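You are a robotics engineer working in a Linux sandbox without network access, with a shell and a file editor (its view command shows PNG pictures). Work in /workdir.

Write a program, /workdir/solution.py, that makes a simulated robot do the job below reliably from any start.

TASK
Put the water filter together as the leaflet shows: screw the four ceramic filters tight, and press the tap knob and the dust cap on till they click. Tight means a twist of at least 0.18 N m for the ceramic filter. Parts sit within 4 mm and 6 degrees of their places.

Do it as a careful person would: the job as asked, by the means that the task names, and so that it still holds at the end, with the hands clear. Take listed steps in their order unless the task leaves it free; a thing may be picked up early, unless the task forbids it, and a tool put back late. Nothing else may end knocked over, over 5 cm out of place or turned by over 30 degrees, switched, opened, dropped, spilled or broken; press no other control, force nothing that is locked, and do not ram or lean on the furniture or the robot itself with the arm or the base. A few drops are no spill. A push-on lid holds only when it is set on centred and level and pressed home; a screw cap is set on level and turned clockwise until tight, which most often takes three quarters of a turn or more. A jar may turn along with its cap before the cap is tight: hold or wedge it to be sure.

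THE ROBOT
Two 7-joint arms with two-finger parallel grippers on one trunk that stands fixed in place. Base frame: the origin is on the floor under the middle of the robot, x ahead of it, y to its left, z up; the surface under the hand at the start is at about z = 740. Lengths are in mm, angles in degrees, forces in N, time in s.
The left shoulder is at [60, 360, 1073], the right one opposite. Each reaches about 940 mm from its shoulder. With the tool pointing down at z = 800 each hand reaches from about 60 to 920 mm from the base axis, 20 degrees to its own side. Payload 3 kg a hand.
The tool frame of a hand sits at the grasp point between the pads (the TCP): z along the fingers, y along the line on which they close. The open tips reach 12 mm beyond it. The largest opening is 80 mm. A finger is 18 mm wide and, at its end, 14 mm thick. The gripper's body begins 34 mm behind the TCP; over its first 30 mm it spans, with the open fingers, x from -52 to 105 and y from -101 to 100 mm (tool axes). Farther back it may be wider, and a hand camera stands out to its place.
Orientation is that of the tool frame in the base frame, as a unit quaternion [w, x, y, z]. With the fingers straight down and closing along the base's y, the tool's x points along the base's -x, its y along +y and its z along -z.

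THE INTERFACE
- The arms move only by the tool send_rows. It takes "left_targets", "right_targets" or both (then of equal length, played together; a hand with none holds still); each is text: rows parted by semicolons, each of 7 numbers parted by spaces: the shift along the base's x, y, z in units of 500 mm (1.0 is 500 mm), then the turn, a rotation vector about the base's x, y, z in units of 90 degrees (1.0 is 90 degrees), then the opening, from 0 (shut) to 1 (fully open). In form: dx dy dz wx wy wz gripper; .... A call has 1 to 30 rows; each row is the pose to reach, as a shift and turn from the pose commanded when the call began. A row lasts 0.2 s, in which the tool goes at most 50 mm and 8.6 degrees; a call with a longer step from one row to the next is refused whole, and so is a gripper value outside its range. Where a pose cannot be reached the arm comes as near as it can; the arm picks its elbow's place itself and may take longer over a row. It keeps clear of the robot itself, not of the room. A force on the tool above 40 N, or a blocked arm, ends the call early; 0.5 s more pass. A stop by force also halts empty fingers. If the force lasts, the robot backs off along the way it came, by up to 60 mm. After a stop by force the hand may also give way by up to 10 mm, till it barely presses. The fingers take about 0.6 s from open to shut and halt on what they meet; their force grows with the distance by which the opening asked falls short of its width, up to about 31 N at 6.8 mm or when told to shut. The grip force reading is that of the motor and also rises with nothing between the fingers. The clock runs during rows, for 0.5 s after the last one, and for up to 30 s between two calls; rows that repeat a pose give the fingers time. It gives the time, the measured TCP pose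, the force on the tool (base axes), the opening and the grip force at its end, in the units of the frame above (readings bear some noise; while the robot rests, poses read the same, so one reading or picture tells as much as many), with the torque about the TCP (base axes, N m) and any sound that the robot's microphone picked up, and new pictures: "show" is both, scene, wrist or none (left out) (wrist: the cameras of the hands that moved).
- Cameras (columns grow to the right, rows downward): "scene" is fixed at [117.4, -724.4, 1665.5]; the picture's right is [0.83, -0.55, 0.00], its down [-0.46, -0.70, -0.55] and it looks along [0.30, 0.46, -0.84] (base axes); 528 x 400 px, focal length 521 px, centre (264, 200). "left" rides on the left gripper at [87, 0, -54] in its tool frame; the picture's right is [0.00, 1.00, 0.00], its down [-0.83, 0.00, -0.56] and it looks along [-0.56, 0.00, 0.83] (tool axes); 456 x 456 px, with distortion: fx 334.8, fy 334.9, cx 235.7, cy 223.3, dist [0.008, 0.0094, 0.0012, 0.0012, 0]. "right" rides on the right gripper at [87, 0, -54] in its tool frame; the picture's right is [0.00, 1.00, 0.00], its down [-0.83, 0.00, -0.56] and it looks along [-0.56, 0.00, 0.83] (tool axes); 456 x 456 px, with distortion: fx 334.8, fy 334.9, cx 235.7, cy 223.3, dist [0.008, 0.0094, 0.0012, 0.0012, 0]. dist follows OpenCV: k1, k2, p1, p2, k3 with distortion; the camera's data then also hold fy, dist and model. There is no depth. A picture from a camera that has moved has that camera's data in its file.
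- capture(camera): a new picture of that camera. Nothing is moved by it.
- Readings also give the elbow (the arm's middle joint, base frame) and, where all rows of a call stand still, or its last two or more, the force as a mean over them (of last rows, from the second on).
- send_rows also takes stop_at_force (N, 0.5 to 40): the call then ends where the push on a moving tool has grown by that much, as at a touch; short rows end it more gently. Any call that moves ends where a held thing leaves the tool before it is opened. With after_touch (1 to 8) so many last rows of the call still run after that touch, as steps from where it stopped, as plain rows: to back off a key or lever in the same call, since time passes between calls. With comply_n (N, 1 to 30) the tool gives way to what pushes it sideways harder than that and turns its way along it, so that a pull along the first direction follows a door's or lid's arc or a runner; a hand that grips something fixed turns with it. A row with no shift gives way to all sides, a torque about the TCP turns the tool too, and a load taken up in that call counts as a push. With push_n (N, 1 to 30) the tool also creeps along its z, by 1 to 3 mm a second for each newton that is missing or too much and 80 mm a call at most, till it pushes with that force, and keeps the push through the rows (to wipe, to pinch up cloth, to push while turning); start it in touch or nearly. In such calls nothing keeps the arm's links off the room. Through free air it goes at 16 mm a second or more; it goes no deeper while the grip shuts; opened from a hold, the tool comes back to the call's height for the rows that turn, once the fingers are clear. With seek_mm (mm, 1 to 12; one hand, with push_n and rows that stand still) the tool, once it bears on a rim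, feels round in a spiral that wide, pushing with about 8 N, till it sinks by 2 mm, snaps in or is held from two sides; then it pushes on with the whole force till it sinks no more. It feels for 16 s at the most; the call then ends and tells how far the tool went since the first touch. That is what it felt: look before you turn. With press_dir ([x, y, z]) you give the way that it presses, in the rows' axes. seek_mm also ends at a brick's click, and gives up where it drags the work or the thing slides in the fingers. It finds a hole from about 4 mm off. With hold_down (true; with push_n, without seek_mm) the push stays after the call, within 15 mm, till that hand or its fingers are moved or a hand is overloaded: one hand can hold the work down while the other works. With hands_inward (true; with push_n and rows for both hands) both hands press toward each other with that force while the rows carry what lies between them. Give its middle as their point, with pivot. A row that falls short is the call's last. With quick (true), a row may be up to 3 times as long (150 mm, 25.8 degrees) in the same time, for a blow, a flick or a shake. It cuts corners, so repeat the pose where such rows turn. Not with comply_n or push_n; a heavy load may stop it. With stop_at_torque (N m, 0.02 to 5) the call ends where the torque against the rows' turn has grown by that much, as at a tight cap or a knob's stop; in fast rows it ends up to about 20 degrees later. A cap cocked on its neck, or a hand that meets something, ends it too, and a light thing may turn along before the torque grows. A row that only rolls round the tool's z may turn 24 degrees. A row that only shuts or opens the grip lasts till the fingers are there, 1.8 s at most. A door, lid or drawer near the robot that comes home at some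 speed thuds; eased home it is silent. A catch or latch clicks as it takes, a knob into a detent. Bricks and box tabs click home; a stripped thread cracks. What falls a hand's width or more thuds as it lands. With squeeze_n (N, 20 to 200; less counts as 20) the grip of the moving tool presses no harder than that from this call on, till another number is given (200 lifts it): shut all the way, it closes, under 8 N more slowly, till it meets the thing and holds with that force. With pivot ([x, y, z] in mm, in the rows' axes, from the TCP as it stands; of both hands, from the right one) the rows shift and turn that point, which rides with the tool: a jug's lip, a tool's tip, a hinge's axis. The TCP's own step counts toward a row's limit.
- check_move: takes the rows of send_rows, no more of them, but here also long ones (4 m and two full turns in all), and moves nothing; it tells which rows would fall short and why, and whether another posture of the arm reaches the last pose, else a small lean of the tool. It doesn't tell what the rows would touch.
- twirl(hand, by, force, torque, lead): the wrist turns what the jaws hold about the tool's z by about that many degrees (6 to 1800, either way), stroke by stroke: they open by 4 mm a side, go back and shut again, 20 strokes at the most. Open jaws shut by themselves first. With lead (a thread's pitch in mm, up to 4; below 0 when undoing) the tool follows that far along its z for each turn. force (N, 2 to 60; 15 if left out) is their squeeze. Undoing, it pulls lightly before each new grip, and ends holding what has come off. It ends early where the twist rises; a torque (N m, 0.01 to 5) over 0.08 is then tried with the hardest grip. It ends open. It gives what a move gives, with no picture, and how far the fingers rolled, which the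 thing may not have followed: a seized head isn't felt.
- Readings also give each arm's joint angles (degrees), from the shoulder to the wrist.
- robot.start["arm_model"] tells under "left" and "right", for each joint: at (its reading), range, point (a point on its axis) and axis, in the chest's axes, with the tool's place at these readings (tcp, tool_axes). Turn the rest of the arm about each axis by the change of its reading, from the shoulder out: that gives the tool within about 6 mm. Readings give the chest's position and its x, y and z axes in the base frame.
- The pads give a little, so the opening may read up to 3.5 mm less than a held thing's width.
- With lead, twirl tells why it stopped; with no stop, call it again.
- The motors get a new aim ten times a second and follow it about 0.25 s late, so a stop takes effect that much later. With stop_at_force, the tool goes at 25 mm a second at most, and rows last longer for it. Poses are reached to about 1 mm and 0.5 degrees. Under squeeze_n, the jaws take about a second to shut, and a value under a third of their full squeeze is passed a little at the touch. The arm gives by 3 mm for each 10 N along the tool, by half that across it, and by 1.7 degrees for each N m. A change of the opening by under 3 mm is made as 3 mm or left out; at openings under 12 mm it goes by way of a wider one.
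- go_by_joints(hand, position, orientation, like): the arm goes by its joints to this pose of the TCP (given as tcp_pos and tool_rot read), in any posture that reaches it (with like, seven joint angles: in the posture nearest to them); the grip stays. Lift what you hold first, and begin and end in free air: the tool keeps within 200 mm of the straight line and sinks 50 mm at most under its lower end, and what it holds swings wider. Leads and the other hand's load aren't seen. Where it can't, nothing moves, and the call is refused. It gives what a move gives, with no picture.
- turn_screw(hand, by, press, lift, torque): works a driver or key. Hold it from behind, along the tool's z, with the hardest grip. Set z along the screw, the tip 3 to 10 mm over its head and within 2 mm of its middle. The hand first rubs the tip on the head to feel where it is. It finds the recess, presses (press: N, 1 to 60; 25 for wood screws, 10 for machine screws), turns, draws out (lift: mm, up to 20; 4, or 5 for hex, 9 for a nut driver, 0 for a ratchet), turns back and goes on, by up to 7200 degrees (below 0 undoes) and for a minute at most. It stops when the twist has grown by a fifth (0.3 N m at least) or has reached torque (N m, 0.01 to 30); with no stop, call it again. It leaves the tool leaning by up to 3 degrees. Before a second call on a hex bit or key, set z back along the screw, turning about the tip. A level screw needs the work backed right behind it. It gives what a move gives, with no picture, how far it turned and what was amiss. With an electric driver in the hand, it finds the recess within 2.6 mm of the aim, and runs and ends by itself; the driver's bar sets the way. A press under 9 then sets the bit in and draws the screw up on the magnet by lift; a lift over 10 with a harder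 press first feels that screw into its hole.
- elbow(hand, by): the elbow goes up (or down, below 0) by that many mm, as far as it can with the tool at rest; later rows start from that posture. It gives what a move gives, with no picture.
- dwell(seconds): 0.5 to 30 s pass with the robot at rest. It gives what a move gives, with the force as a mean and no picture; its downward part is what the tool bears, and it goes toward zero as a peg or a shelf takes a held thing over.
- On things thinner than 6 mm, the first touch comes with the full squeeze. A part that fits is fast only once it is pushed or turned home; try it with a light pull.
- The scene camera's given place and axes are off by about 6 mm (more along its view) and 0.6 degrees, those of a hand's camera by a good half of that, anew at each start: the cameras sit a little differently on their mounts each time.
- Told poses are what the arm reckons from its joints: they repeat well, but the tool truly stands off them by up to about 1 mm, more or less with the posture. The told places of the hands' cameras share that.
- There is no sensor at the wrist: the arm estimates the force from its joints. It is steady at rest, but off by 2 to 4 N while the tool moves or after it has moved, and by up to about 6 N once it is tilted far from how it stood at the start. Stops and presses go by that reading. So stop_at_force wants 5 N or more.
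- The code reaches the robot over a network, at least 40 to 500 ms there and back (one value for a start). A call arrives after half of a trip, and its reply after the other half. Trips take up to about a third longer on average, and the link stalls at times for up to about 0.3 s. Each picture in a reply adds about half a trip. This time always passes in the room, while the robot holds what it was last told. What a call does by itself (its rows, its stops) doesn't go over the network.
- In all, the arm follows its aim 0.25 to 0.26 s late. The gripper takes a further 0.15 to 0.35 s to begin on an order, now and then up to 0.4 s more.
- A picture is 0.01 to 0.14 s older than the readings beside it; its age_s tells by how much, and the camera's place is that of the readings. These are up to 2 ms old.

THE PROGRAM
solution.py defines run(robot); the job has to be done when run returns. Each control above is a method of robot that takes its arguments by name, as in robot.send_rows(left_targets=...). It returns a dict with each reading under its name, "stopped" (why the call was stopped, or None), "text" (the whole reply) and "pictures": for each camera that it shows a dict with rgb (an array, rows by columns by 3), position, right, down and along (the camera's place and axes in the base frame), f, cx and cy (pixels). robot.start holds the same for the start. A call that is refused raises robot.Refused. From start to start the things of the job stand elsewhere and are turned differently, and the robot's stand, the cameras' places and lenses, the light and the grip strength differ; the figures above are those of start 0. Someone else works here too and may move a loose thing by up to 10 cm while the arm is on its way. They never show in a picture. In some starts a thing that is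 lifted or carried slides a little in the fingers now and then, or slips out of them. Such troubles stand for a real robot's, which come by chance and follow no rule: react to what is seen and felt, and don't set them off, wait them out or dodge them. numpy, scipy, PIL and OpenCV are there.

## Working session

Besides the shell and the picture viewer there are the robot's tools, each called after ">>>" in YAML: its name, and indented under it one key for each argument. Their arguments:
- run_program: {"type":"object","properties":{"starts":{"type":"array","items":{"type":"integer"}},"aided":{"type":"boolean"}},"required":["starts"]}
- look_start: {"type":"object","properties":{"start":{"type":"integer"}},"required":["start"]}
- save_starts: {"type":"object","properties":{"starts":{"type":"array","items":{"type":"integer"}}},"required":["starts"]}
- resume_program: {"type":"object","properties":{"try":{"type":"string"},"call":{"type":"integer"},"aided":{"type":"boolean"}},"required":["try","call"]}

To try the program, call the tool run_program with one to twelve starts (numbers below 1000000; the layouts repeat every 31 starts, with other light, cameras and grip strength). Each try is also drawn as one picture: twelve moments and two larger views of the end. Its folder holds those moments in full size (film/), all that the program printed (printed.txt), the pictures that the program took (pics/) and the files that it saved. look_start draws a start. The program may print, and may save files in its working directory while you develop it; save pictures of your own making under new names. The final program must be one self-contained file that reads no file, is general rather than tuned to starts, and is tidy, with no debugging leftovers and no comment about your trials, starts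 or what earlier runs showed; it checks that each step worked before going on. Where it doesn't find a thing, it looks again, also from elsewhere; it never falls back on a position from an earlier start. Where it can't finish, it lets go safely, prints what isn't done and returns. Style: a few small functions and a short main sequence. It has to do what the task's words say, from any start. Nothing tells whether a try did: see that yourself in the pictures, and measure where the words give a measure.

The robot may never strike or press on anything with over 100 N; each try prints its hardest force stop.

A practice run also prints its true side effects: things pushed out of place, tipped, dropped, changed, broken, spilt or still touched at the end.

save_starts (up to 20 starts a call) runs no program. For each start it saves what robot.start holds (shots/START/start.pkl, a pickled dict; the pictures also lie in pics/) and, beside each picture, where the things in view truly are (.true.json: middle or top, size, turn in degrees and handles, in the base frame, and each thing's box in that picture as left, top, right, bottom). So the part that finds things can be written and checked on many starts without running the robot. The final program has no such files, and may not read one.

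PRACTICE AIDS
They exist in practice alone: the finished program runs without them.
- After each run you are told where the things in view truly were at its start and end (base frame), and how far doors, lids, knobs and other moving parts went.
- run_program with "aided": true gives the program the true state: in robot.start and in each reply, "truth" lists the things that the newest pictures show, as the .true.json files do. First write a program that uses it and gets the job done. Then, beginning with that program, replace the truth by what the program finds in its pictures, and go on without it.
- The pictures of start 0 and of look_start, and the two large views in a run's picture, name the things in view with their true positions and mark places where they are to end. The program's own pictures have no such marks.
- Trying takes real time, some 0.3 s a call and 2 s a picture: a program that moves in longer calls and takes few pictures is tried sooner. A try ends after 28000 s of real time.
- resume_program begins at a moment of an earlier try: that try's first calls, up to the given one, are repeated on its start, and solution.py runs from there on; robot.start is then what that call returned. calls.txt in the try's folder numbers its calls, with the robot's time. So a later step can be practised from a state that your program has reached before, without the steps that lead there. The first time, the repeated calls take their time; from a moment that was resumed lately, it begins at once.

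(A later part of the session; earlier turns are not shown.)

```bash
cd /workdir && wc -l src/*.py && cat mk.sh mkclean.sh && cat src/f_hand.py src/h_moves.py
```

```text
   68 src/a_head.py
  192 src/b_parts.py
  270 src/c_vision.py
   79 src/d_arm.py
  265 src/e_scene.py
  203 src/f_hand.py
   56 src/g_survey.py
  181 src/h_moves.py
  386 src/i_steps.py
 1700 total
#!/bin/sh
cd /workdir && cat src/[a-z]_*.py tmp/dev_head2.py tmp/dev_main.py "$@" > solution.py
#!/bin/sh
cd /workdir && cat src/[a-z]_*.py | grep -v -E '^\s*(if best: )?log\(|^\s*before = part\.T$' > solution.py && python -m py_compile solution.py && ! grep -n '[^.]\blog(' solution.py


SWEEP = 250


def crowding(room, least, easy):
    """A cost that is nothing for more room than easy and endless for less than least."""
    return np.where(room < least, np.inf, 6 * (np.maximum(easy - room, 0) / (easy - least)) ** 2)


class Arm:
    """One arm with its hand and camera. While it holds a part, grasp is that part's pose in the tool frame,
    width its size between the fingers and source the pose and posture in which it was taken.
    The offset brings the TCP's readings into line with the places told for the camera."""

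    def __init__(self, robot, side, scene):
        self.robot, self.side, self.scene, self.sign = robot, side, scene, 1 if side == "left" else -1
        self.linkage, self.camera, self.asked = Linkage(robot.start, side), Camera(robot.start["pictures"][side]), 80
        self.berth = pose([330, 560 * self.sign, 1220], turn(Z, 30 * self.sign) @ DOWN)
        self.columns = [Block(pose(self.linkage.points[1] * (1, mirror, 1) - 170 * Z), [0, 0, 170], margin)
                        for mirror, margin in ((1, 80), (-1, 148))]  # the two arms stand on these
        self.other, self.held, self.grasp, self.source, self.barred = None, None, None, None, []
        self.width, self.clicked, self.offset, self.chance = 0, False, np.zeros(3), np.random.default_rng(0)
        self.note(robot.start)

    def note(self, reply):
        side = self.side
        self.tool = pose(reply[side + "_tcp_pos"] + self.offset, Rotation.from_quat(np.roll(reply[side + "_tool_rot"], -1)).as_matrix())
        self.q, self.opening = np.array(reply[side + "_joint angles"]), reply[side + "_opening"]
        self.push = reply[side + "_contact_force"][2]
        self.clicked |= bool(re.search("heard:.*(snap|click)", reply["text"]))
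        if self.held:
            self.held.T = self.tool @ self.grasp
            if "left the tool" in (reply["stopped"] or ""):
                part, self.held = self.held, None
                raise Trouble(f"the {part.kind} slipped")
        return reply

    def call(self, control, **arguments):
        try:
            return self.note(getattr(self.robot, control)(**arguments))
        except self.robot.Refused as refusal:
            raise Refusal(f"the {self.side} arm refused: {refusal}") from None

    def rows(self, changes, **options):
        text = ";".join(" ".join(f"{value:.5f}" for value in (*change / np.repeat([500, 90], 3), self.asked / 80)) for change in changes)
        return self.call("send_rows", **{self.side + "_targets": text}, **options)

    def slide(self, goal, step=25, **options):
        """Moves the tool straight to the goal, by at most step in each row."""
        change = difference(self.tool, goal)
        count = min(int(max(np.linalg.norm(change[:3]) / step, np.linalg.norm(change[3:]) / 6)) + 1, 30)
        return self.rows(np.outer(np.arange(1, count + 1) / count, change), **options)

    def land(self, goal, force):
        """Slides to the goal more and more slowly, so that a touch near it is gentle."""
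        self.rows(np.outer(1 - np.linspace(1, 0, 15)[1:] ** 2, difference(self.tool, goal)), stop_at_force=force)

    def grip(self, opening, **options):
        self.asked = opening
        return self.rows(np.zeros((3, 6)), **options)

    @property
    def gripping(self):
        return self.opening > self.asked + 0.5

    def ease(self):
        """Takes most of a lasting downward push off."""
        if self.push > 3:
            self.rows([np.r_[0.25 * self.push * Z, 0, 0, 0]])

    def roll(self, degrees, step, **options):
        """Turns the tool clockwise as seen from above."""
        return self.rows(np.outer(np.linspace(0, degrees, int(abs(degrees) / step) + 2)[1:], [0, 0, 0, 0, 0, -1]), **options)

    @property
    def leeway(self):
        """How far the wrist may still turn clockwise, out of its whole SWEEP."""
        return SWEEP / 2 + self.sign * (self.q[6] - (self.linkage.low[6] + self.linkage.high[6]) / 2)

    def carrying(self, target, height):
        """The tool's pose with the held part that high above the target."""
        return pose(height * Z) @ target @ inverse(self.grasp)

    def view(self):
        picture = self.robot.capture(camera=self.side)["pictures"][self.side]
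        change = carry(camera_pose(picture), TCP) - self.tool[:3, 3]
        self.offset, self.tool = self.offset + change, moved(self.tool, change)
        return View(picture, self.camera, self.tool, self.opening)

    def load(self):
        """Spheres in the tool frame that cover the hand and what it holds."""
        skin = carry(self.grasp, some(150, self.held.shape.skin)[0]) if self.held else np.zeros((0, 3))
        return np.r_[hand_spheres(self.opening), np.insert(skin, 3, 2, axis=1)]

    def bulk(self, q):
        """For each posture, spheres that roughly cover the forearm and the hand."""
        return np.concatenate([self.linkage.spheres(q), placed(self.linkage.forward(q)[0], np.array([[0, 0, -60, 115]]))], axis=1)

    def own_gaps(self, q):
        """For each posture, about how far the arm keeps from the columns and from the other arm."""
        own, other = self.bulk(q), self.other.bulk(self.other.q[None])[0]
        apart = np.linalg.norm(own[:, :, None, :3] - other[:, :3], axis=3) - own[:, :, None, 3] - other[:, 3]
        return np.minimum(apart.min((1, 2)), gaps(own[:, :-1], self.columns).min(1))

    def rate(self, goals, starts, costs, slack=1):
        """Adds to the costs of tool poses that of the best posture in which the arm slides there from the starts.
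        Gives these costs and the postures at the starts. Poses that exceed the best by the slack are passed over."""
        totals, chosen = np.full(len(goals), np.inf), np.zeros((len(goals), 7))
        for batch in np.array_split(np.argsort(costs), len(costs) // 80 + 1):
            batch = batch[costs[batch] < totals.min() + slack]
            if not len(batch):
                break
            postures, strain = self.linkage.postures(goals[batch])
            index, variant = np.nonzero(np.isfinite(strain))
            if not len(index):
                continue
            q, strain, index = postures[index, variant], strain[index, variant], batch[index]
            q_start, reached = self.linkage.solve(starts[index], q)
            room = gaps(self.linkage.spheres(q), self.scene.things() + self.scene.ground + self.columns).min(1)
            total = (costs[index] + np.maximum(strain, self.linkage.strain(q_start)) + np.where(reached, 0, np.inf)
                     + crowding(room, 5, 40) + np.abs(q - self.q).sum(1) / 400 + 2 * self.scene.mishaps * self.chance.random(len(q))
                     + sum(30 * (np.abs(q_start - barred).max(1) < 20) for barred in self.barred))
            for i in np.argsort(-total):
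                totals[index[i]], chosen[index[i]] = total[i], q_start[i]
        return totals, chosen

    def route_cost(self, route):
        """Grows with the length of a way through these postures, the more where it runs low or near things."""
        q = np.concatenate([np.linspace(a, b, int(np.abs(b - a).max() / 2) + 2) for a, b in zip(route, route[1:])])
        balls = np.concatenate([placed(self.linkage.forward(q)[0], self.load()), self.linkage.spheres(q)], axis=1)
        room = gaps(balls, self.scene.things() + self.scene.ground).min(1)
        if room.min() < min(8, room[0] - 1, room[-1] - 1):
            return np.inf
        room = np.minimum(room, self.own_gaps(q) + 10)
        steps = np.diff(balls[:, :, :3], axis=0)
        low = np.maximum(MAT + 130 - balls[1:, :, 2].min(1), 0) / 20
        return (np.linalg.norm(steps, axis=2).max(1) * (1 + (np.maximum(50 - room[1:], 0) / 12) ** 2)
                + np.linalg.norm(steps[:, :, :2], axis=2).max(1) * low).sum() + 60 * len(route)

    def roomier(self, tool, reach):
        """No shift if the hand has room at this pose, or else the level one of that length that gives it the most."""
        shifts = np.array([pose()] + [pose(reach * turn(Z, yaw) @ X) for yaw in range(0, 360, 30)])
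        return shifts[gaps(placed(shifts @ tool, self.load()), self.scene.things()).min(1).clip(max=40).argmax()]

    def routes(self, q, attempt):
        """Ways to the posture q: straight, or raised at the start, the middle and the end; wider ones with each attempt."""
        ends = np.array([self.q, (self.q + q) / 2, q])
        raised = np.array([self.roomier(pose(40 * Z) @ tool, 40 + 15 * attempt) @ pose(height * Z) @ tool
                           for tool in self.linkage.forward(ends)[0] for height in (30, 110, 200, 320)])
        scattered = np.repeat(ends, 4, axis=0) + 6 * attempt * self.chance.normal(size=(12, 7))
        starts, middles, finishes = self.linkage.solve(raised, scattered)[0].reshape(3, 4, 7)
        routes = [[self.q, *a, *b, q] for a in ([], *starts[:, None]) for b in ([], *finishes[:, None])]
        routes += [[self.q, starts[0], a, b, q] for a, b in zip(starts[2:], finishes[:2])]
        routes += [[self.q, a, b, finishes[0], q] for a, b in zip(starts[:2], finishes[2:])]
        return routes + [[self.q, a, middle, b, q] for a, b in zip(starts, finishes) for middle in middles[1:]]

    def travel(self, goal, q):
        """Takes the tool to the goal, in about that posture, over whatever is in the way."""
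        for attempt in range(6):
            routes = self.routes(q, attempt)
            costs = [self.route_cost(route) * (1 + attempt * self.chance.random()) for route in routes]
            if np.isfinite(min(costs)):
                with contextlib.suppress(Refusal):
                    return self.follow(routes[np.argmin(costs)], goal)
        self.barred.append(q)
        raise Trouble(f"the {self.side} arm finds no free way")

    def follow(self, route, goal):
        stops = np.concatenate([np.linspace(a, b, int(np.abs(b - a).max() / 60) + 2)[1:] for a, b in zip(route, route[1:])])
        for tool, posture in zip([*self.linkage.forward(stops)[0][:-1], goal], stops):
            reply = self.call("go_by_joints", hand=self.side, position=(tool[:3, 3] - self.offset).tolist(), like=posture.tolist(),
                              orientation=np.roll(Rotation.from_matrix(tool[:3, :3]).as_quat(), 1).tolist())
            if reply["stopped"]:
                raise Trouble(f"the {self.side} arm was stopped: {reply['stopped']}")

    def go_near(self, goals, costs):
        """Travels to the cheapest of the tool poses that is in free air. Gives its index."""
        room = gaps(placed(goals, self.load()), self.scene.things() + self.scene.ground + self.columns).min(1)
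        costs, postures = self.rate(goals, goals, costs + crowding(room, 15, 50))
        if not np.isfinite(costs.min()):
            raise Trouble(f"the {self.side} arm cannot get there")
        self.travel(goals[costs.argmin()], postures[costs.argmin()])
        return costs.argmin()

    def look_at(self, point, distance, azimuth=0, elevation=70):
        """A view of the point from about that distance, looking along about that direction."""
        changes = np.array(list(itertools.product((0, 40, 100), (0, -15, 15, -35, 35, -60, 60), (0, -10, 10, -20, -30))))
        goals = []
        for far, aside, down in changes + (distance, azimuth, elevation):
            looking, hand = turn(Z, aside) @ turn(Y, down) @ X, turn(Z, aside) @ turn(Y, down - 56) @ DOWN
            goals.append(pose(point - far * looking - hand @ [87, 0, -54], hand))
        self.go_near(np.array(goals), np.abs(changes) @ [0.04, 0.08, 0.15])
        return self.view()

    @property
    def parked(self):
        return np.linalg.norm(self.tool[:3, 3] - self.berth[:3, 3]) < 20

    def park(self):
        """Goes out of the other arm's way."""
        if not self.parked:
            self.go_near(self.berth[None], np.zeros(1))

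# ---------------------------------------------------------------- planning a pick and a put

# The height on a part's axis at which the fingers take it, and its width there.
FROM_TOP = {"black": (76, 18), "beige": (76, 18), "plate": (31, 13.8), "washer": (13, 29.8), "filter": (76, 25.6),
            "clear": (86, 3.1), "lid": (24.8, 54), "cup": (27, 54), "plug": (36.5, 33), "cap": (14.5, 54)}
FROM_SIDE = {"knob": (28, 25.6), "filter": (38, 37.4), "black": (38, 39.8), "beige": (38, 39.8), "plug": (22, 33),
             "cup": (23, 54), "cap": (13, 54)}
FROM_BELOW = {"knob": (5, 14.4), "cup": (8, 54), "cap": (3, 54)}
# For lying parts in tight spots: by one end, or with the fingers turned by 90 degrees, by both ends.
AWKWARD = {"knob": [(17, 34, 90)], "plug": [(17.5, 35, 90)], "filter": [(72, 25.6, 0), (12, 37.6, 0)],
           "black": [(72, 18, 0), (12, 39.8, 0)], "beige": [(72, 18, 0), (12, 39.8, 0)]}
Plan = collections.namedtuple("Plan", "cost arm part way grip width opening look q")
Put = collections.namedtuple("Put", "cost target hover q final")

# A seat lies at an offset from an earlier part. A part hovers over it so high, and is clear of it down to the entry height.
Seat = collections.namedtuple("Seat", "kind base offset hover entry")
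SEATS = [Seat("knob", "tank", (*TAP, 64), 45, 26),
         *[Seat(kind, "tank", (*SOCKETS[kind], 50), 110, 26) for kind in ("beige", "black")],
         Seat("plate", "tank", (0, 0, 133), 45, 14),
         *[Seat("washer", "plate", (*stud, 11), 55, 27) for stud in STUDS],
         *[Seat("filter", "plate", (*stud, 19), 90, 20) for stud in STUDS],
         Seat("clear", "plate", (0, 0, 11), 110, 18),
         Seat("lid", "clear", (0, 0, 91), 45, 14),
         Seat("cup", "lid", (0, 0, 13), 45, 20),
         Seat("plug", "cup", (0, 0, 4), 50, 29),
         Seat("cap", "cup", (0, 0, 27), 45, 20)]


def backed(T, distance):
    return T @ pose([0, 0, -distance])


def spun(T, step):
    """T turned about its own z in steps of so many degrees."""
    return np.array([T @ pose(rotation=turn(Z, yaw)) for yaw in range(0, 360, step)])


def grips(part):
    """Ways to hold the part, each as (the tool's pose in the part's frame, the width between the fingers, a cost)."""
    if part.kind in FROM_TOP and part.axis[2] > 0.6 or part.kind == "washer":
        height, width = FROM_TOP[part.kind]
        sides, slants = (-73.3, 73.3) if part.kind == "clear" else (0,), (0,) if part.kind == "filter" else (0, -12, 12, -24, 24, -36, 36)
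        return [(backed(pose([0, y, height - 9], turn(Y, slant) @ DOWN), 9 + back), width, back + abs(slant) / 8)
                for y in sides for slant in slants for back in (0, 2)]
    if part.kind in FROM_BELOW and part.axis[2] < -0.6:
        height, width = FROM_BELOW[part.kind]
        return [(backed(pose([0, 0, height], turn(Y, slant) @ DOWN), back), width, back / 4 + abs(slant) / 50)
                for slant in (-145, -135, -125, 125, 135, 145) for back in (0, 4)]
    if part.kind in FROM_SIDE:
        height, width = FROM_SIDE[part.kind]
        ways = [(height, width, 0, slant, back, 0) for slant in (-72, -64, -56, 42, 48, 56, 64, 72, 90) for back in (0, 4, 7)]
        ways += [(*hold, slant, 2, 4) for hold in [(height, width, 0), *AWKWARD.get(part.kind, [])]
                 for slant in ((-90, 90) if hold[2] else (-116, -90, -64, 64, 90, 116))]
        return [(backed(pose([0, 0, height], turn(Y, slant) @ DOWN @ turn(Z, spin)), back), width, back / 4 + cost)
                for height, width, spin, slant, back, cost in ways]
    return []


def hand_costs(arm, goals, opening, part=None, way=(0, 15, 40, 70)):
    """How crowded the open hand is at these tool poses and on its way there along its fingers."""
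    balls = np.concatenate([placed(backed(goals, distance), hand_spheres(opening)) for distance in way], axis=1)
    scene, finger = arm.scene, np.tile(np.arange(balls.shape[1] // len(way)) < 2 * len(FINGER), len(way))
    sure = gaps(balls, scene.ground + scene.stack + [part] * bool(part))
    unsure = gaps(balls, [thing for thing in scene.loose + scene.fixtures if thing is not part] + arm.columns)
    return (crowding(sure[:, finger].min(1), -1, 2.5) / 2 + crowding(unsure[:, finger].min(1), 0.5, 10)
            + crowding(np.minimum(sure, unsure)[:, ~finger].min(1), 3, 20))


def pick_plans(arm, part):
    """For each way to hold the part, the best plan for this arm to take it; the cheapest first."""
    plans, best = [], {}
    rolls = range(0, 360, 15) if abs(part.axis[2]) > 0.6 else (0, 180, -12, 12, 168, 192, -24, 24, 156, 204)
    turns = np.array([pose(rotation=turn(Z, heading(part.T[2, :2]) + roll)) for roll in rolls])
    for way, (grip, width, cost) in enumerate(grips(part)):
        goals, openings = part.T @ turns @ grip, np.minimum(width + np.array([22, 14, 8]), 80)
        costs = np.array([hand_costs(arm, goals, opening, part) + extra for opening, extra in zip(openings, (0, 0.5, 2.5))])
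        costs += cost + 12 * goals[:, 2, 1] ** 2
        plans += [Plan(total + extra, arm, part, way, tool, width, opening, look, None) for look, extra in ((90, 0), (45, 3))
                  for total, tool, opening in zip(costs.min(0), turns @ grip, openings[costs.argmin(0)]) if np.isfinite(total)]
    if plans:
        costs, postures = arm.rate(np.array([part.T @ plan.grip for plan in plans]), np.array([backed(part.T @ plan.grip, plan.look) for plan in plans]),
                                   np.array([plan.cost for plan in plans]), 1 + 8 * (part.detours + arm.scene.mishaps > 0))
        for i in np.argsort(costs)[:np.isfinite(costs).sum()]:
            best.setdefault(plans[i].way, plans[i]._replace(cost=costs[i], q=postures[i]))
    return list(best.values())


def named(scene, kind):
    return next(part for part in scene.stack if part.kind == kind)


def place_of(scene, seat):
    return named(scene, seat.base).T @ pose(seat.offset)


def free_spots(arm, part):
    """Points on the mat with room for the part around them, each with a cost. Every second time that a part
    is set down, it is rather handed over to the other arm."""
    scene, places, spots = arm.scene, np.insert(grid(20).reshape(-1, 2), 2, MAT, axis=1), []
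    wanted = 520, arm.sign * (-130 if part.detours % 2 else 230)
    room = gaps(np.insert(places + 5 * Z, 3, part.shape.radius, axis=1), scene.things(part))
    inside = (scene.mat.half[:2] - np.abs(carry(inverse(scene.mat.T), places)[:, :2])).min(1) > part.shape.radius + 25
    costs = np.where(inside, crowding(room, 15, 90) + np.linalg.norm(places[:, :2] - wanted, axis=1) / 150, np.inf)
    while len(spots) < 5 and np.isfinite(costs.min()):
        spots.append((places[costs.argmin()], costs.min()))
        costs[np.linalg.norm(places - spots[-1][0], axis=1) < 70] = np.inf
    return spots


def destinations(arm, part, grip, seat):
    """Groups of poses that a part held like this could be given: the seat, standing on the mat, or lying on it.
    Each group is (poses, their costs, the height to hover at, whether this is the seat)."""
    if seat and (part.kind != "filter" or angle(grip[:3, 2], -Z) < 8):
        yield spun(place_of(arm.scene, seat), 90 if part.kind == "plate" else 15), 0, seat.hover, True
    spots, lying = free_spots(arm, part), turn(Y, 90) @ turn(Z, -heading(grip[:3, 2]))
    for rotation, detour, possible in ((np.eye(3), 8 * (part.axis[2] > 0.6), part.kind != "knob"), (lying, 14, part.kind in FROM_SIDE)):
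        if possible and spots:
            poses = [resting(part.kind, turn(Z, yaw) @ rotation, place) for place, _ in spots for yaw in range(0, 360, 30)]
            yield np.array(poses), np.repeat([cost + detour * (1 + part.detours) for _, cost in spots], 12), 50, False


def put_plan(arm, part, grip, width, seat, limit=np.inf):
    """The best place for a part that is held like this, if there is one that costs less than the limit."""
    best = Put(limit, None, None, None, False)
    for targets, costs, hover, final in destinations(arm, part, grip, seat):
        if np.min(costs) + 1 < best.cost:
            goals = targets @ grip
            room = hand_costs(arm, pose(1.5 * Z) @ goals, width + 9)
            if part is arm.held:  # the fingers may reach below it, and then let go of it a little higher
                room = np.minimum(room, hand_costs(arm, pose(4.5 * Z) @ goals, width + 9) + 5)
            costs = costs + np.maximum(room, hand_costs(arm, pose(hover / 2 * Z) @ goals, width, way=(0,)))
            costs, postures = arm.rate(goals, pose(hover * Z) @ goals, np.where(costs < best.cost, costs, np.inf))
            if costs.min() < best.cost:
                best = Put(costs.min(), targets[costs.argmin()], hover, postures[costs.argmin()], final)
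    return best if best.hover else None


def choose(arms, parts, seat):
    """The plan, if any, to pick one of the parts and bring it nearer to the seat, or just away, at the least cost."""
    least, best = np.inf, None
    for part, arm in sorted(itertools.product(parts, arms), key=lambda pair: -pair[1].sign * pair[0].middle[1] - 2000 * (pair[0].axis[2] > 0.6)):
        for plan in pick_plans(arm, part):
            if plan.cost + 2 < least and (put := put_plan(arm, part, plan.grip, plan.width, seat, least - plan.cost)):
                least, best = plan.cost + put.cost, plan
        if least < 8 and not arm.scene.mishaps:
            break
    if best: log("plan", best.part.kind, best.part.middle.round(), least, best.cost, best.arm.side, angle(best.grip[:3, 2], -Z), best.q.round())
    return best


def blockers(arms, parts, seat):
    """The loose parts that are in the way of the best grip on one of these."""
    scene = arms[0].scene
    loose, scene.loose = scene.loose, parts
    plan, scene.loose = choose(arms, parts, seat), loose
    if not plan:
        return []
    balls = placed(np.array([backed(plan.part.T @ plan.grip, distance) for distance in (0, 30, 70)]), hand_spheres(plan.opening))
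    return [part for part in loose if part is not plan.part and gaps(balls, [part]).min() < 5]


def shoves(arm, part):
    """Ways to push the part into the open with the shut fingers, a lying one only lengthwise: the tool's poses
    at the start and at the end, and the costs."""
    scene, skin, ways = arm.scene, carry(part.T, part.shape.skin), []
    hands = [turn(Z, yaw) @ turn(Y, slant) @ DOWN for yaw in range(0, 360, 15) for slant in range(-45, 46, 15)]
    for yaw in range(0, 360, 45) if abs(part.axis[2]) > 0.6 else heading(part.axis) + np.array([0, 180]):
        ahead = turn(Z, yaw) @ X
        behind = part.middle + ahead * (((skin - part.middle) @ ahead).min() - 22)
        tip = np.r_[behind[:2], skin[:, 2].min() + min(np.ptp(skin[:, 2]) / 2 + 2, 16)]
        starts = np.array([backed(pose(tip, hand), 9) for hand in hands])
        costs = hand_costs(arm, starts, 0, part)
        scene.loose.remove(part)
        for distance in range(25, 126, 25):
            ends, room = pose(distance * ahead) @ starts, gaps(np.insert(skin + distance * ahead, 3, 0, axis=1), scene.stack + scene.fixtures).min()
            costs = np.maximum(costs, hand_costs(arm, ends, 0, way=(0,)) + crowding(room, -3, 5))
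            astray = max(scene.mat.distance(part.middle + distance * ahead - 20 * Z), 0)
            ways.append((starts, ends, costs + crowding(room, 5, 60) + astray / 3 + 1500 / distance))
        scene.loose.append(part)
    return map(np.concatenate, zip(*ways))
```

```bash
cd /workdir && cat src/i_steps.py
```

```text
# ---------------------------------------------------------------- the steps

SQUEEZED = {"washer": 26.8, "plug": 21}  # the openings to ask for with the soft parts
HIDING = ("knob", "plate", "lid")  # these hide their seat from the hand that holds them; the knob alone leaves the stack in view
PROUD = {"knob": 3, "cap": 5, "filter": 6}  # how far these stand out till they are pressed or screwed home
PITCH = 2
FEELERS = [np.zeros(3)] * 2 + [radius * turn(Z, yaw) @ X for radius, step in ((1.5, 60), (3, 40)) for yaw in range(0, 360, step)]


def check_grasp(arm, view):
    """Measures how the held part sits between the fingers. Most likely it has at most slid down a little."""
    part, downward = arm.held, arm.tool @ pose(rotation=turn(Y, heading(-arm.tool[2, [2, 0]])))
    squash = inverse(arm.grasp) @ np.diag([1, (arm.opening + 0.8) / arm.width if part.kind in SQUEEZED else 1, 1, 1]) @ arm.grasp
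    seen = Part(part.kind, arm.tool @ arm.grasp @ squash)
    score = refine(seen, [view], arm.scene.things(), downward, seen.T, [0.3, 0.5, 2, 0.3, 0.3, 0.3], [2, 0.7, 6, 2, 10, 1], 8, 0.2)
    log("grasp", part.kind, score, difference(arm.grasp, inverse(arm.tool) @ seen.T @ inverse(squash)).round(1), "opening", arm.opening)
    if score < 0.15 or not arm.gripping:
        raise Trouble(f"the {part.kind} is not in the hand as it should be")
    part.T = seen.T @ inverse(squash)
    arm.grasp, view.covers = inverse(arm.tool) @ part.T, [Part(part.kind, part.T)]


def locate(arm, base, views):
    if not arm.scene.locate(base, views) or agreement(base, views[-1:], arm.scene.things(base)) < 0.13:
        raise Trouble(f"the {base.kind} is not where it was")


def two_views(arm):
    """A view from here and one from farther back."""
    near = arm.view()
    arm.slide(backed(arm.tool, 45))
    return [near, arm.view()]


def preview(plan, seat):
    """Locates the seat with the empty hand, from where it is going to hover. Gives these views."""
    arm = plan.arm
    put = put_plan(arm, plan.part, plan.grip, plan.width, seat)
    if not (put and put.final):
        return []
    arm.grip(80)
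    arm.travel(pose(put.hover * Z) @ put.target @ plan.grip, put.q)
    locate(arm, named(arm.scene, seat.base), views := two_views(arm))
    return views


def take(plan):
    """Grips the part, looking at it again on the way."""
    arm, part, views = plan.arm, plan.part, []
    arm.grip(plan.opening)
    arm.travel(backed(part.T @ plan.grip, plan.look), plan.q)
    for distance in (30, 0):
        views.append(arm.view())
        before = part.T
        score = arm.scene.settle(part, views, snap=False)
        log("look", part.kind, score, grade(part, views[-1:], arm.scene.things(part)), difference(before, part.T).round(1))
        if score < (0.35 if distance else 0.25) or grade(part, views[-1:], arm.scene.things(part)) < 0.17:
            raise Trouble(f"the {part.kind} is not where it was")
        goal = backed(part.T @ plan.grip, distance)
        arm.land(goal, 10)
        if np.linalg.norm(difference(arm.tool, goal)[:3]) > (3 if abs(part.axis[2]) > 0.6 else 8):
            raise Trouble(f"the hand did not get to the {part.kind}")
    miss = carry(inverse(arm.tool), goal[:3, 3]) * (1, 0, 1)
    if all(arm.grip(SQUEEZED.get(part.kind, 0))["stopped"] for _ in range(4)) or not arm.gripping:
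        raise Trouble(f"the fingers did not get hold of the {part.kind}")
    log("gripped", arm.opening, plan.width, miss.round(1))
    arm.scene.loose.remove(part)
    arm.held, arm.grasp, arm.width, arm.source = part, pose(miss) @ inverse(plan.grip), plan.width, (arm.tool, arm.q)


def release(arm):
    """Opens the fingers a little and draws them back."""
    arm.held = None
    arm.ease()
    arm.grip(min(max(arm.opening, arm.width) + 9, 80))
    arm.slide(backed(arm.tool, 45), 10, stop_at_force=20)


def set_down(arm, put):
    """Sets the held part on the mat."""
    part = arm.held
    arm.travel(arm.carrying(put.target, put.hover), put.q)
    with contextlib.suppress(Trouble):
        check_grasp(arm, arm.view())
    arm.land(arm.carrying(put.target, -2), 8)
    log("down", difference(put.target, part.T).round(1))
    release(arm)
    part.T, part.detours = put.target, part.detours + 1
    arm.scene.loose.append(part)


def lower(arm, target, deep):
    """Lowers the held part to less than deep above the target, feeling round for the way in where it meets a rim."""
    for shift in FEELERS:
        aim = pose(shift) @ target
        arm.slide(arm.carrying(aim, arm.held.T[2, 3] - aim[2, 3]))
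        arm.slide(arm.carrying(aim, -1.5), 2, stop_at_force=10)
        log("down", difference(target, arm.held.T).round(1), arm.push)
        if arm.held.T[2, 3] - target[2, 3] < deep:
            return
        arm.slide(moved(arm.tool, 4 * Z))
    raise Trouble(f"the {arm.held.kind} does not go into its seat")


def press(arm, forces=(26,)):
    """Presses down, with one force after the other, till there is a click."""
    for force in forces:
        if not arm.clicked:
            arm.slide(moved(arm.tool, -15 * Z), 1, stop_at_force=force)
            arm.ease()
    return arm.clicked


def poke(arm, part):
    """Presses on the middle of the part's top with the lowest edge of the shut fingers till it clicks."""
    top = carry(part.T, part.shape.height * Z)
    edge = arm.tool[:3, :3] @ [np.clip(-90 * arm.tool[2, 0], -8, 8), 0, 12]
    arm.grip(0)
    for height in (20, 2):
        arm.slide(pose(top + height * Z - edge, arm.tool[:3, :3]), 10, stop_at_force=10)
    press(arm, (26, 32, 38))
    arm.slide(moved(arm.tool, 20 * Z))
    return arm.clicked


def regrip(arm, position):
    """Opens the fingers, turns them back as far as the wrist allows and shuts them at that position."""
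    arm.ease()
    arm.grip(max(38, arm.opening + 9))
    arm.slide(pose(position, arm.tool[:3, :3]))
    arm.roll(-np.clip(SWEEP - arm.leeway, 1, 270), 22)
    arm.grip(0)


def screw(arm, place):
    """Screws the held filter tight, stroke by stroke. The push keeps the plate and the tank from turning along."""
    proud = np.clip(arm.held.T[2, 3] - place[2, 3], 0, PROUD["filter"])
    arm.held, middle, snug = None, arm.tool[:2, 3], False
    for stroke in range(24):
        if not stroke or arm.leeway < 30 or arm.opening > 28:
            regrip(arm, [*middle, place[2, 3] + 78.5 + max(proud, 0)])
        if not 22 < arm.opening < 28:
            return False
        start, (sweep, step, twist) = heading(arm.tool[:, 0]), (28, 1.5, 0.35) if snug else (np.clip(arm.leeway, 10, SWEEP), 9, 0.26)
        arm.rows(np.zeros((4, 6)), push_n=14)
        stopped = arm.roll(sweep, step, push_n=14, stop_at_torque=twist)["stopped"]
        proud -= PITCH * ((start - heading(arm.tool[:, 0]) + 30) % 360 - 30) / 360
        log("stroke", proud, arm.tool[:3, 3].round(1), arm.opening, arm.q.round())
        if snug and stopped and proud < 1.5:
            arm.rows(np.zeros((4, 6)), push_n=18)
            arm.roll(5, 1.5, push_n=18)
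            return True
        snug = bool(stopped)
    return False


def sits(part, place):
    """Whether the part is in that place, if not yet fast."""
    off = part.middle - Part(part.kind, place).middle
    return np.hypot(*off[:2]) < 3.5 and abs(off[2]) < 4 + PROUD.get(part.kind, 0) and angle(part.axis, Z) < 6


def inspect(arm, part, place):
    """Checks by sight that the part has come to rest in its place."""
    score = refine(part, two_views(arm), arm.scene.things(part), pose(part.middle), place, [1.5, 1.5, 0.3, 0.1, 0.1, 2], [3, 3, 6, 8, 8, 3])
    log("inspect", part.kind, score, difference(place, part.T).round(1))
    return score > 0.25 and sits(part, place)


def insert(arm, seat, put, views):
    """Brings the held part into its seat. Gives its pose there."""
    part, base = arm.held, named(arm.scene, seat.base)
    relative = inverse(base.T) @ put.target
    arm.travel(arm.carrying(put.target, put.hover), put.q)
    for _ in range(2):
        views.append(arm.view())
        check_grasp(arm, views[-1])
        if part.kind not in HIDING[1:]:
            locate(arm, base, views)
        arm.slide(arm.carrying(base.T @ relative, seat.entry), 10, stop_at_force=10)
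    lower(arm, base.T @ relative, min(seat.entry - 6, 15) / 2 + PROUD.get(part.kind, 0) / 2)
    return base.T @ relative


def fasten(arm, place):
    """Makes the held part fast in its place, lets go of it and checks it."""
    scene, part = arm.scene, arm.held
    fast = part.kind in PROUD and (screw(arm, place) if part.kind == "filter" else press(arm))
    release(arm)
    if not fast and (not inspect(arm, part, place) or part.kind == "filter"):
        scene.loose.append(part)
        raise Trouble(f"the {part.kind} does not sit as it should")
    if not fast and part.kind in PROUD and not poke(arm, part):
        scene.flaws.append(f"the {part.kind} did not click")
    part.T = place
    scene.stack.append(part)
    if part.kind == "filter":
        scene.locate(named(scene, "plate"), two_views(arm))


def shove(arms, parts):
    """Pushes one of the parts into the open."""
    for part, arm in sorted(itertools.product(parts, arms), key=lambda pair: -pair[1].sign * pair[0].middle[1]):
        starts, ends, costs = shoves(arm, part)
        costs, postures = arm.rate(ends, backed(starts, 70), costs)
        if np.isfinite(costs[best := costs.argmin()]):
            log("shove", part.kind, part.middle.round(), costs[best], arm.side, starts[best][:3, 3].round(), ends[best][:3, 3].round())
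            arm.other.park()
            arm.grip(0)
            arm.travel(backed(starts[best], 70), postures[best])
            for goal in (starts[best], ends[best]):
                arm.slide(goal, 5, stop_at_force=12)
            return


def mount(arms, seat):
    """Fills the seat, by way of a spot on the mat if the part has to be stood up or gripped anew.
    If the part is hemmed in, its neighbours are set aside first, or it is pushed into the open."""
    scene = arms[0].scene
    for _ in range(5):
        parts, place = [part for part in scene.loose if part.kind == seat.kind], place_of(scene, seat)
        if not parts:
            raise Trouble(f"no {seat.kind} was found")
        parts = [part for part in parts if np.linalg.norm(part.middle - Part(part.kind, place).middle) < 40] or parts
        plan = choose(arms, parts, seat) or choose(arms, blockers(arms, parts, seat), None)
        if not plan:
            shove(arms, parts)
            raise Trouble(f"the {seat.kind} could not be gripped where it was")
        arm, goal = plan.arm, seat if plan.part.kind == seat.kind else None
        arm.other.park()
        views = preview(plan, seat) if goal and seat.kind in HIDING else []
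        take(plan)
        arm.clicked = False
        if goal and seat.kind != "plate" and sits(arm.held, place):
            return fasten(arm, place)
        arm.slide(moved(arm.tool, 45 * Z), 10)
        check_grasp(arm, arm.view())
        put = put_plan(arm, arm.held, inverse(arm.grasp), arm.width, goal)
        if not put:
            raise Trouble(f"there is no place for the {arm.held.kind} as it is held")
        log("put", put.cost, put.final, put.target[:3, 3].round(), put.q.round())
        if put.final:
            return fasten(arm, insert(arm, seat, put, views))
        set_down(arm, put)
    raise Trouble(f"no grip brings the {seat.kind} to its seat")


def mismatch(arm, aims, upper, lower, shift, yaw):
    """Locates the stack by one of its upper parts. Gives how far a lower one is shifted and turned against that."""
    scene, views = arm.scene, look_round(arm, aims)
    if len(views) < len(aims):
        raise Trouble("the hand cannot look round the stack")
    locate(arm, named(scene, upper), views)
    part = named(scene, lower)
    seen = Part(lower, part.T)
    score = track(seen, views, scene.things(part), named(scene, "tank").T, shift, yaw)
    log("mismatch", lower, score, difference(part.T, seen.T).round(1))
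    if score < 0.3:
        raise Trouble(f"the {lower} is not seen in its place")
    return difference(part.T, seen.T)


def skew(arm):
    """How far the tank, told by its knob, is turned against the plate."""
    tank = named(arm.scene, "tank").T
    toward = heading(-tank[:, 0]) + ASIDE[arm.scene.mishaps]
    return mismatch(arm, [(carry(tank, (45, 0, 130)), 280, toward + aside, 66) for aside in (-70, 70)], "plate", "knob", 0, 40)[5]


def overhang(arm):
    """The level shift that would bring the cap over the middle of the tank."""
    aims = [(named(arm.scene, "plate").middle, 400, ASIDE[arm.scene.mishaps] + aside, 38) for aside in (-65, 0, 65)]
    return mismatch(arm, aims, "cup", "tank", 8, 4)[:3] * (1, 1, 0)


def square(arms):
    """Screwing turns the plate a little on the tank. Two fingers between the filters' heads turn it back."""
    arm = min(arms, key=lambda arm: arm.parked)
    plate, play = named(arm.scene, "plate"), 14.5  # the fingers turn so far before they meet the heads
    arm.grip(59)
    for _ in range(3):
        if abs(degrees := skew(arm)) < 2:
            return
        goals = spun(plate.T @ pose(97 * Z, DOWN), 90)
        goal = goals[arm.go_near(backed(goals, 40), np.zeros(4))]
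        arm.slide(goal, 5, stop_at_force=10)
        arm.roll(-degrees - np.copysign(play, degrees), 1.5, stop_at_force=15)
        arm.scene.move_stack(plate, plate.T @ pose(rotation=turn(Z, degrees)))
        arm.roll(np.copysign(play, degrees), 5)
        arm.slide(backed(arm.tool, 40))
    arm.scene.flaws += ["the plate is not square on the tank"] * int(abs(skew(arm)) > 4)


def centre(arms):
    """The play of the joints adds up towards the top. The hand takes the cap back over the middle of the tank."""
    arm, cap = arms[0], named(arms[0].scene, "cap")
    arm.grip(80)
    for _ in range(3):
        if np.linalg.norm(shift := overhang(arm)) < 1.5:
            return
        arm.go_near(spun(cap.T @ pose(60 * Z, DOWN), 30), np.zeros(12))
        locate(arm, named(arm.scene, "cup"), [arm.view()])
        arm.land(pose(carry(cap.T, 17 * Z), arm.tool[:3, :3]), 10)
        arm.grip(0)
        arm.slide(moved(arm.tool, shift), 1, stop_at_force=8)
        arm.grip(80)
        arm.slide(backed(arm.tool, 45))
    arm.scene.flaws += ["the top is not over the middle of the tank"] * int(np.linalg.norm(overhang(arm)) > 3.5)


# ---------------------------------------------------------------- getting over trouble

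def let_go(arm):
    """Sets down what the hand still holds, if need be where it came from, or else draws the hand back."""
    part, arm.held = arm.held, None
    arm.grip(arm.asked)
    if not (part and arm.gripping):
        return release(arm)
    arm.held = part
    arm.slide(moved(arm.tool, 45 * Z), 10, stop_at_force=20)
    tool, q = arm.source
    set_down(arm, put_plan(arm, part, inverse(arm.grasp), arm.width, None) or Put(0, tool @ arm.grasp, 45, q, False))


def recover(arms, seat):
    """Empties the hands and looks again: first round the place of the trouble and at the stack, then all over the table."""
    scene, place = arms[0].scene, place_of(arms[0].scene, seat)
    perched = [moved(place, seat.entry / 2 * Z, turn(Z, yaw) @ (25, 0, 0)) for yaw in range(0, 360, 60)]
    hunches = [Part(seat.kind, T) for T in [place] + perched]
    for arm in [arm for arm in arms if not arm.parked]:
        spot = scene.floor(arm.tool[None, :2, 3])[0]
        let_go(arm)
        looker = max(arms, key=lambda arm: arm.sign * spot[1])
        aims = [(spot, 330, ASIDE[scene.mishaps] + azimuth, elevation) for azimuth, elevation in ((-60, 62), (0, 82), (60, 62))]
        scene.update(look_round(looker, aims + [(scene.stack[-1].middle, 380, ASIDE[scene.mishaps], 65)]), hunches)
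    doubtful = [part for part in scene.loose if part.kind == seat.kind]
    if scene.mishaps > 2 or not doubtful:
        views, scene.loose = sweep(arms), [part for part in scene.loose if part not in doubtful]
        scene.update(views, hunches + doubtful)


def persist(arms, step, *arguments):
    """Tries a step several times."""
    scene = arms[0].scene
    for scene.mishaps in range(len(ASIDE)):
        try:
            if scene.mishaps and arguments:
                recover(arms, *arguments)
            return step(arms, *arguments)
        except Trouble as trouble:
            print("Trouble:", trouble)
            log("TROUBLE", trouble)
    raise Trouble(f"the step '{step.__name__}' kept failing")


def withdraw(arms):
    """Lets go of everything and takes the hands away."""
    for arm in sorted(arms, key=lambda arm: arm.parked):
        try:
            if arm.held or not arm.parked:
                let_go(arm)
            arm.park()
        except Trouble as trouble:
            arm.scene.flaws.append(str(trouble))


def run(robot):
    scene = Scene()
    arms = Arm(robot, "right", scene), Arm(robot, "left", scene)
    arms[0].other, arms[1].other = arms[1], arms[0]
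    try:
        persist(arms, survey)
        for seat in SEATS:
            if seat.kind == "clear":
                try:
                    persist(arms, square)
                except Trouble:
                    scene.flaws.append("the plate could not be checked for being square")
            persist(arms, mount, seat)
        persist(arms, centre)
    except Trouble as trouble:
        scene.flaws += [str(trouble)] + [f"{seat.kind} not mounted" for seat in SEATS[max(len(scene.stack) - 1, 0):]]
        withdraw(arms)
    print("Not done: " + "; ".join(scene.flaws) if scene.flaws else "The water filter is put together.")
```

```bash
cd /workdir && ls runs | tail -30; grep -h "gripped" runs/036*/log.txt runs/037*/log.txt | awk '{print $0}' | grep -E " (29.8|33) " | awk '{print $(NF-5), $(NF-4), $(NF-3)}' | head -5; grep -h "gripped" runs/036*/log.txt runs/037*/log.txt | grep -E " (29.8|33) " | cut -c1-100 | head -80; grep -h TROUBLE runs/036*/log.txt runs/037*/log.txt | cut -c1-120
```

```text
032_start141
032_start144
032_start146
033_start139
033_start140
033_start141
033_start144
034_start139
034_start140
034_start141
034_start144
035_start159
035_start169
035_start170
035_start171
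035_start172
035_start175
036_start208
036_start209
036_start210
036_start211
036_start212
036_start213
037_start200
037_start202
037_start214
037_start221
037_start239
037_start241
038_start241
28.3 29.8 [-0.3
gripped 28.2 29.8
gripped 27.7 29.8
gripped 28.1 29.8
22.4 33 [
 193 gripped 28.3 29.8 [-0.3  0.  -0. ]
 201 gripped 28.2 29.8 [-0.5 -0.   0.8]
 208 gripped 27.7 29.8 [-0.1  0.   0.3]
 216 gripped 28.1 29.8 [0.6 0.  1.4]
 394 gripped 22.4 33 [ 0.  -0.   0.6]
 145 gripped 28.4 29.8 [ 0.4 -0.   1. ]
 152 gripped 28.6 29.8 [-0.3 -0.   0.7]
 159 gripped 27.7 29.8 [-0.1 -0.  -0.2]
 168 gripped 28.8 29.8 [0.6 0.  0.3]
 293 gripped 22.9 33 [-0.1  0.  -0.1]
 129 gripped 28.4 29.8 [-0.7  0.   0.3]
 145 gripped 28.6 29.8 [-0.2  0.   0.3]
 149 gripped 28.1 29.8 [-0.5 -0.   0.5]
 166 gripped 29.6 29.8 [ 0.  -0.   0.2]
 168 gripped 28.1 29.8 [0.3 0.  0.3]
 186 gripped 28.2 29.8 [0.7 0.  1.4]
 309 gripped 22.8 33 [ 0.4 -0.   0.1]
 313 gripped 22.3 33 [ 0.4 -0.   0. ]
 128 gripped 28.3 29.8 [0.4 0.  0.8]
 135 gripped 27.7 29.8 [ 0.4 -0.   0.7]
 146 gripped 27.9 29.8 [-0.5 -0.  -0. ]
 151 gripped 28.3 29.8 [ 0.1 -0.   1.6]
 292 gripped 22.5 33 [-0.4  0.   0.2]
 137 gripped 28.2 29.8 [ 0.2  0.  -0. ]
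 143 gripped 27.9 29.8 [-0.1 -0.  -0.3]
 150 gripped 28.2 29.8 [-0.4 -0.   1.2]
 155 gripped 28.6 29.8 [-0.5 -0.  -0.2]
 282 gripped 22.8 33 [ 0.4 -0.  -0.2]
 168 gripped 27.7 29.8 [-0.1 -0.   0.5]
 174 gripped 27.9 29.8 [-0.7 -0.   0. ]
 180 gripped 27.7 29.8 [-0.5 -0.  -0.3]
 187 gripped 28.3 29.8 [0.1 0.  0.8]
 312 gripped 22.5 33 [-0.7 -0.   0.3]
 166 gripped 28.3 29.8 [ 0.8 -0.   0.2]
 176 gripped 28.5 29.8 [-0.1 -0.  -0.1]
 188 gripped 28.5 29.8 [-0.   0.  -0.3]
 198 gripped 27.8 29.8 [ 0. -0.  1.]
 369 gripped 22.5 33 [-0.5 -0.   0.2]
 151 gripped 27.7 29.8 [ 0.4 -0.   0.3]
 162 gripped 28.1 29.8 [ 0.  -0.   0.1]
 172 gripped 28.4 29.8 [ 0.2 -0.   0.7]
 182 gripped 28.4 29.8 [ 0.5 -0.   0.7]
 355 gripped 22.4 33 [-0.1  0.   0.4]
 162 gripped 28.1 29.8 [-0.4 -0.   0.4]
 170 gripped 27.7 29.8 [ 0.  -0.   0.1]
 191 gripped 29.2 29.8 [ 0.1 -0.   0.2]
 194 gripped 28.1 29.8 [-0.3 -0.  -0.3]
 200 gripped 28.1 29.8 [ 0.4 -0.   1.9]
 382 gripped 22.3 33 [-0.3 -0.  -0.1]
 181 gripped 28.1 29.8 [-0.  -0.  -0.3]
 190 gripped 28.4 29.8 [-0.3 -0.  -0.5]
 199 gripped 27.7 29.8 [ 0.1 -0.   0. ]
 209 gripped 28.4 29.8 [0.  0.  1.5]
 355 gripped 22.0 33 [-0.4  0.   0. ]
 199 gripped 27.5 29.8 [-0.   0.   0.5]
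 205 gripped 27.9 29.8 [ 0.1 -0.   1.5]
 213 gripped 28.3 29.8 [ 0.1  0.  -0.1]
 220 gripped 28.1 29.8 [0.6 0.  1.6]
 175 gripped 28.0 29.8 [ 0.2 -0.   0.4]
 183 gripped 28.5 29.8 [-0.1 -0.   0.4]
 194 gripped 28.2 29.8 [0.1 0.  0.3]
 215 gripped 28.0 29.8 [-1.  -0.   0.8]
 367 gripped 22.7 33 [-0.7  0.   0.9]
 371 gripped 22.7 33 [-0.3  0.  -0.6]
 113 TROUBLE the knob is not where it was
 136 TROUBLE the right arm finds no free way
 276 TROUBLE the hand did not get to the filter
 285 TROUBLE the hand did not get to the filter
 294 TROUBLE the filter could not be gripped where it was
  94 TROUBLE the hand did not get to the knob
 133 TROUBLE the washer does not sit as it should
 154 TROUBLE the washer does not sit as it should
 177 TROUBLE the hand did not get to the washer
 277 TROUBLE the cup is not where it was
 119 TROUBLE the washer is not where it was
 118 TROUBLE the black slipped
 152 TROUBLE the fingers did not get hold of the washer
 305 TROUBLE the fingers did not get hold of the plug
 273 TROUBLE the filter is not where it was
 345 TROUBLE the fingers did not get hold of the plug
 175 TROUBLE the washer does not sit as it should
 352 TROUBLE the lid slipped
 221 TROUBLE there is no place for the washer as it is held
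 221 TROUBLE the washer cannot be set down
 221 TROUBLE the washer cannot be set down
 221 TROUBLE the washer cannot be set down
 221 TROUBLE the washer cannot be set down
 221 TROUBLE the washer cannot be set down
 221 TROUBLE the washer cannot be set down
 221 TROUBLE the washer cannot be set down
 159 TROUBLE the fingers did not get hold of the washer
 203 TROUBLE the fingers did not get hold of the washer
```

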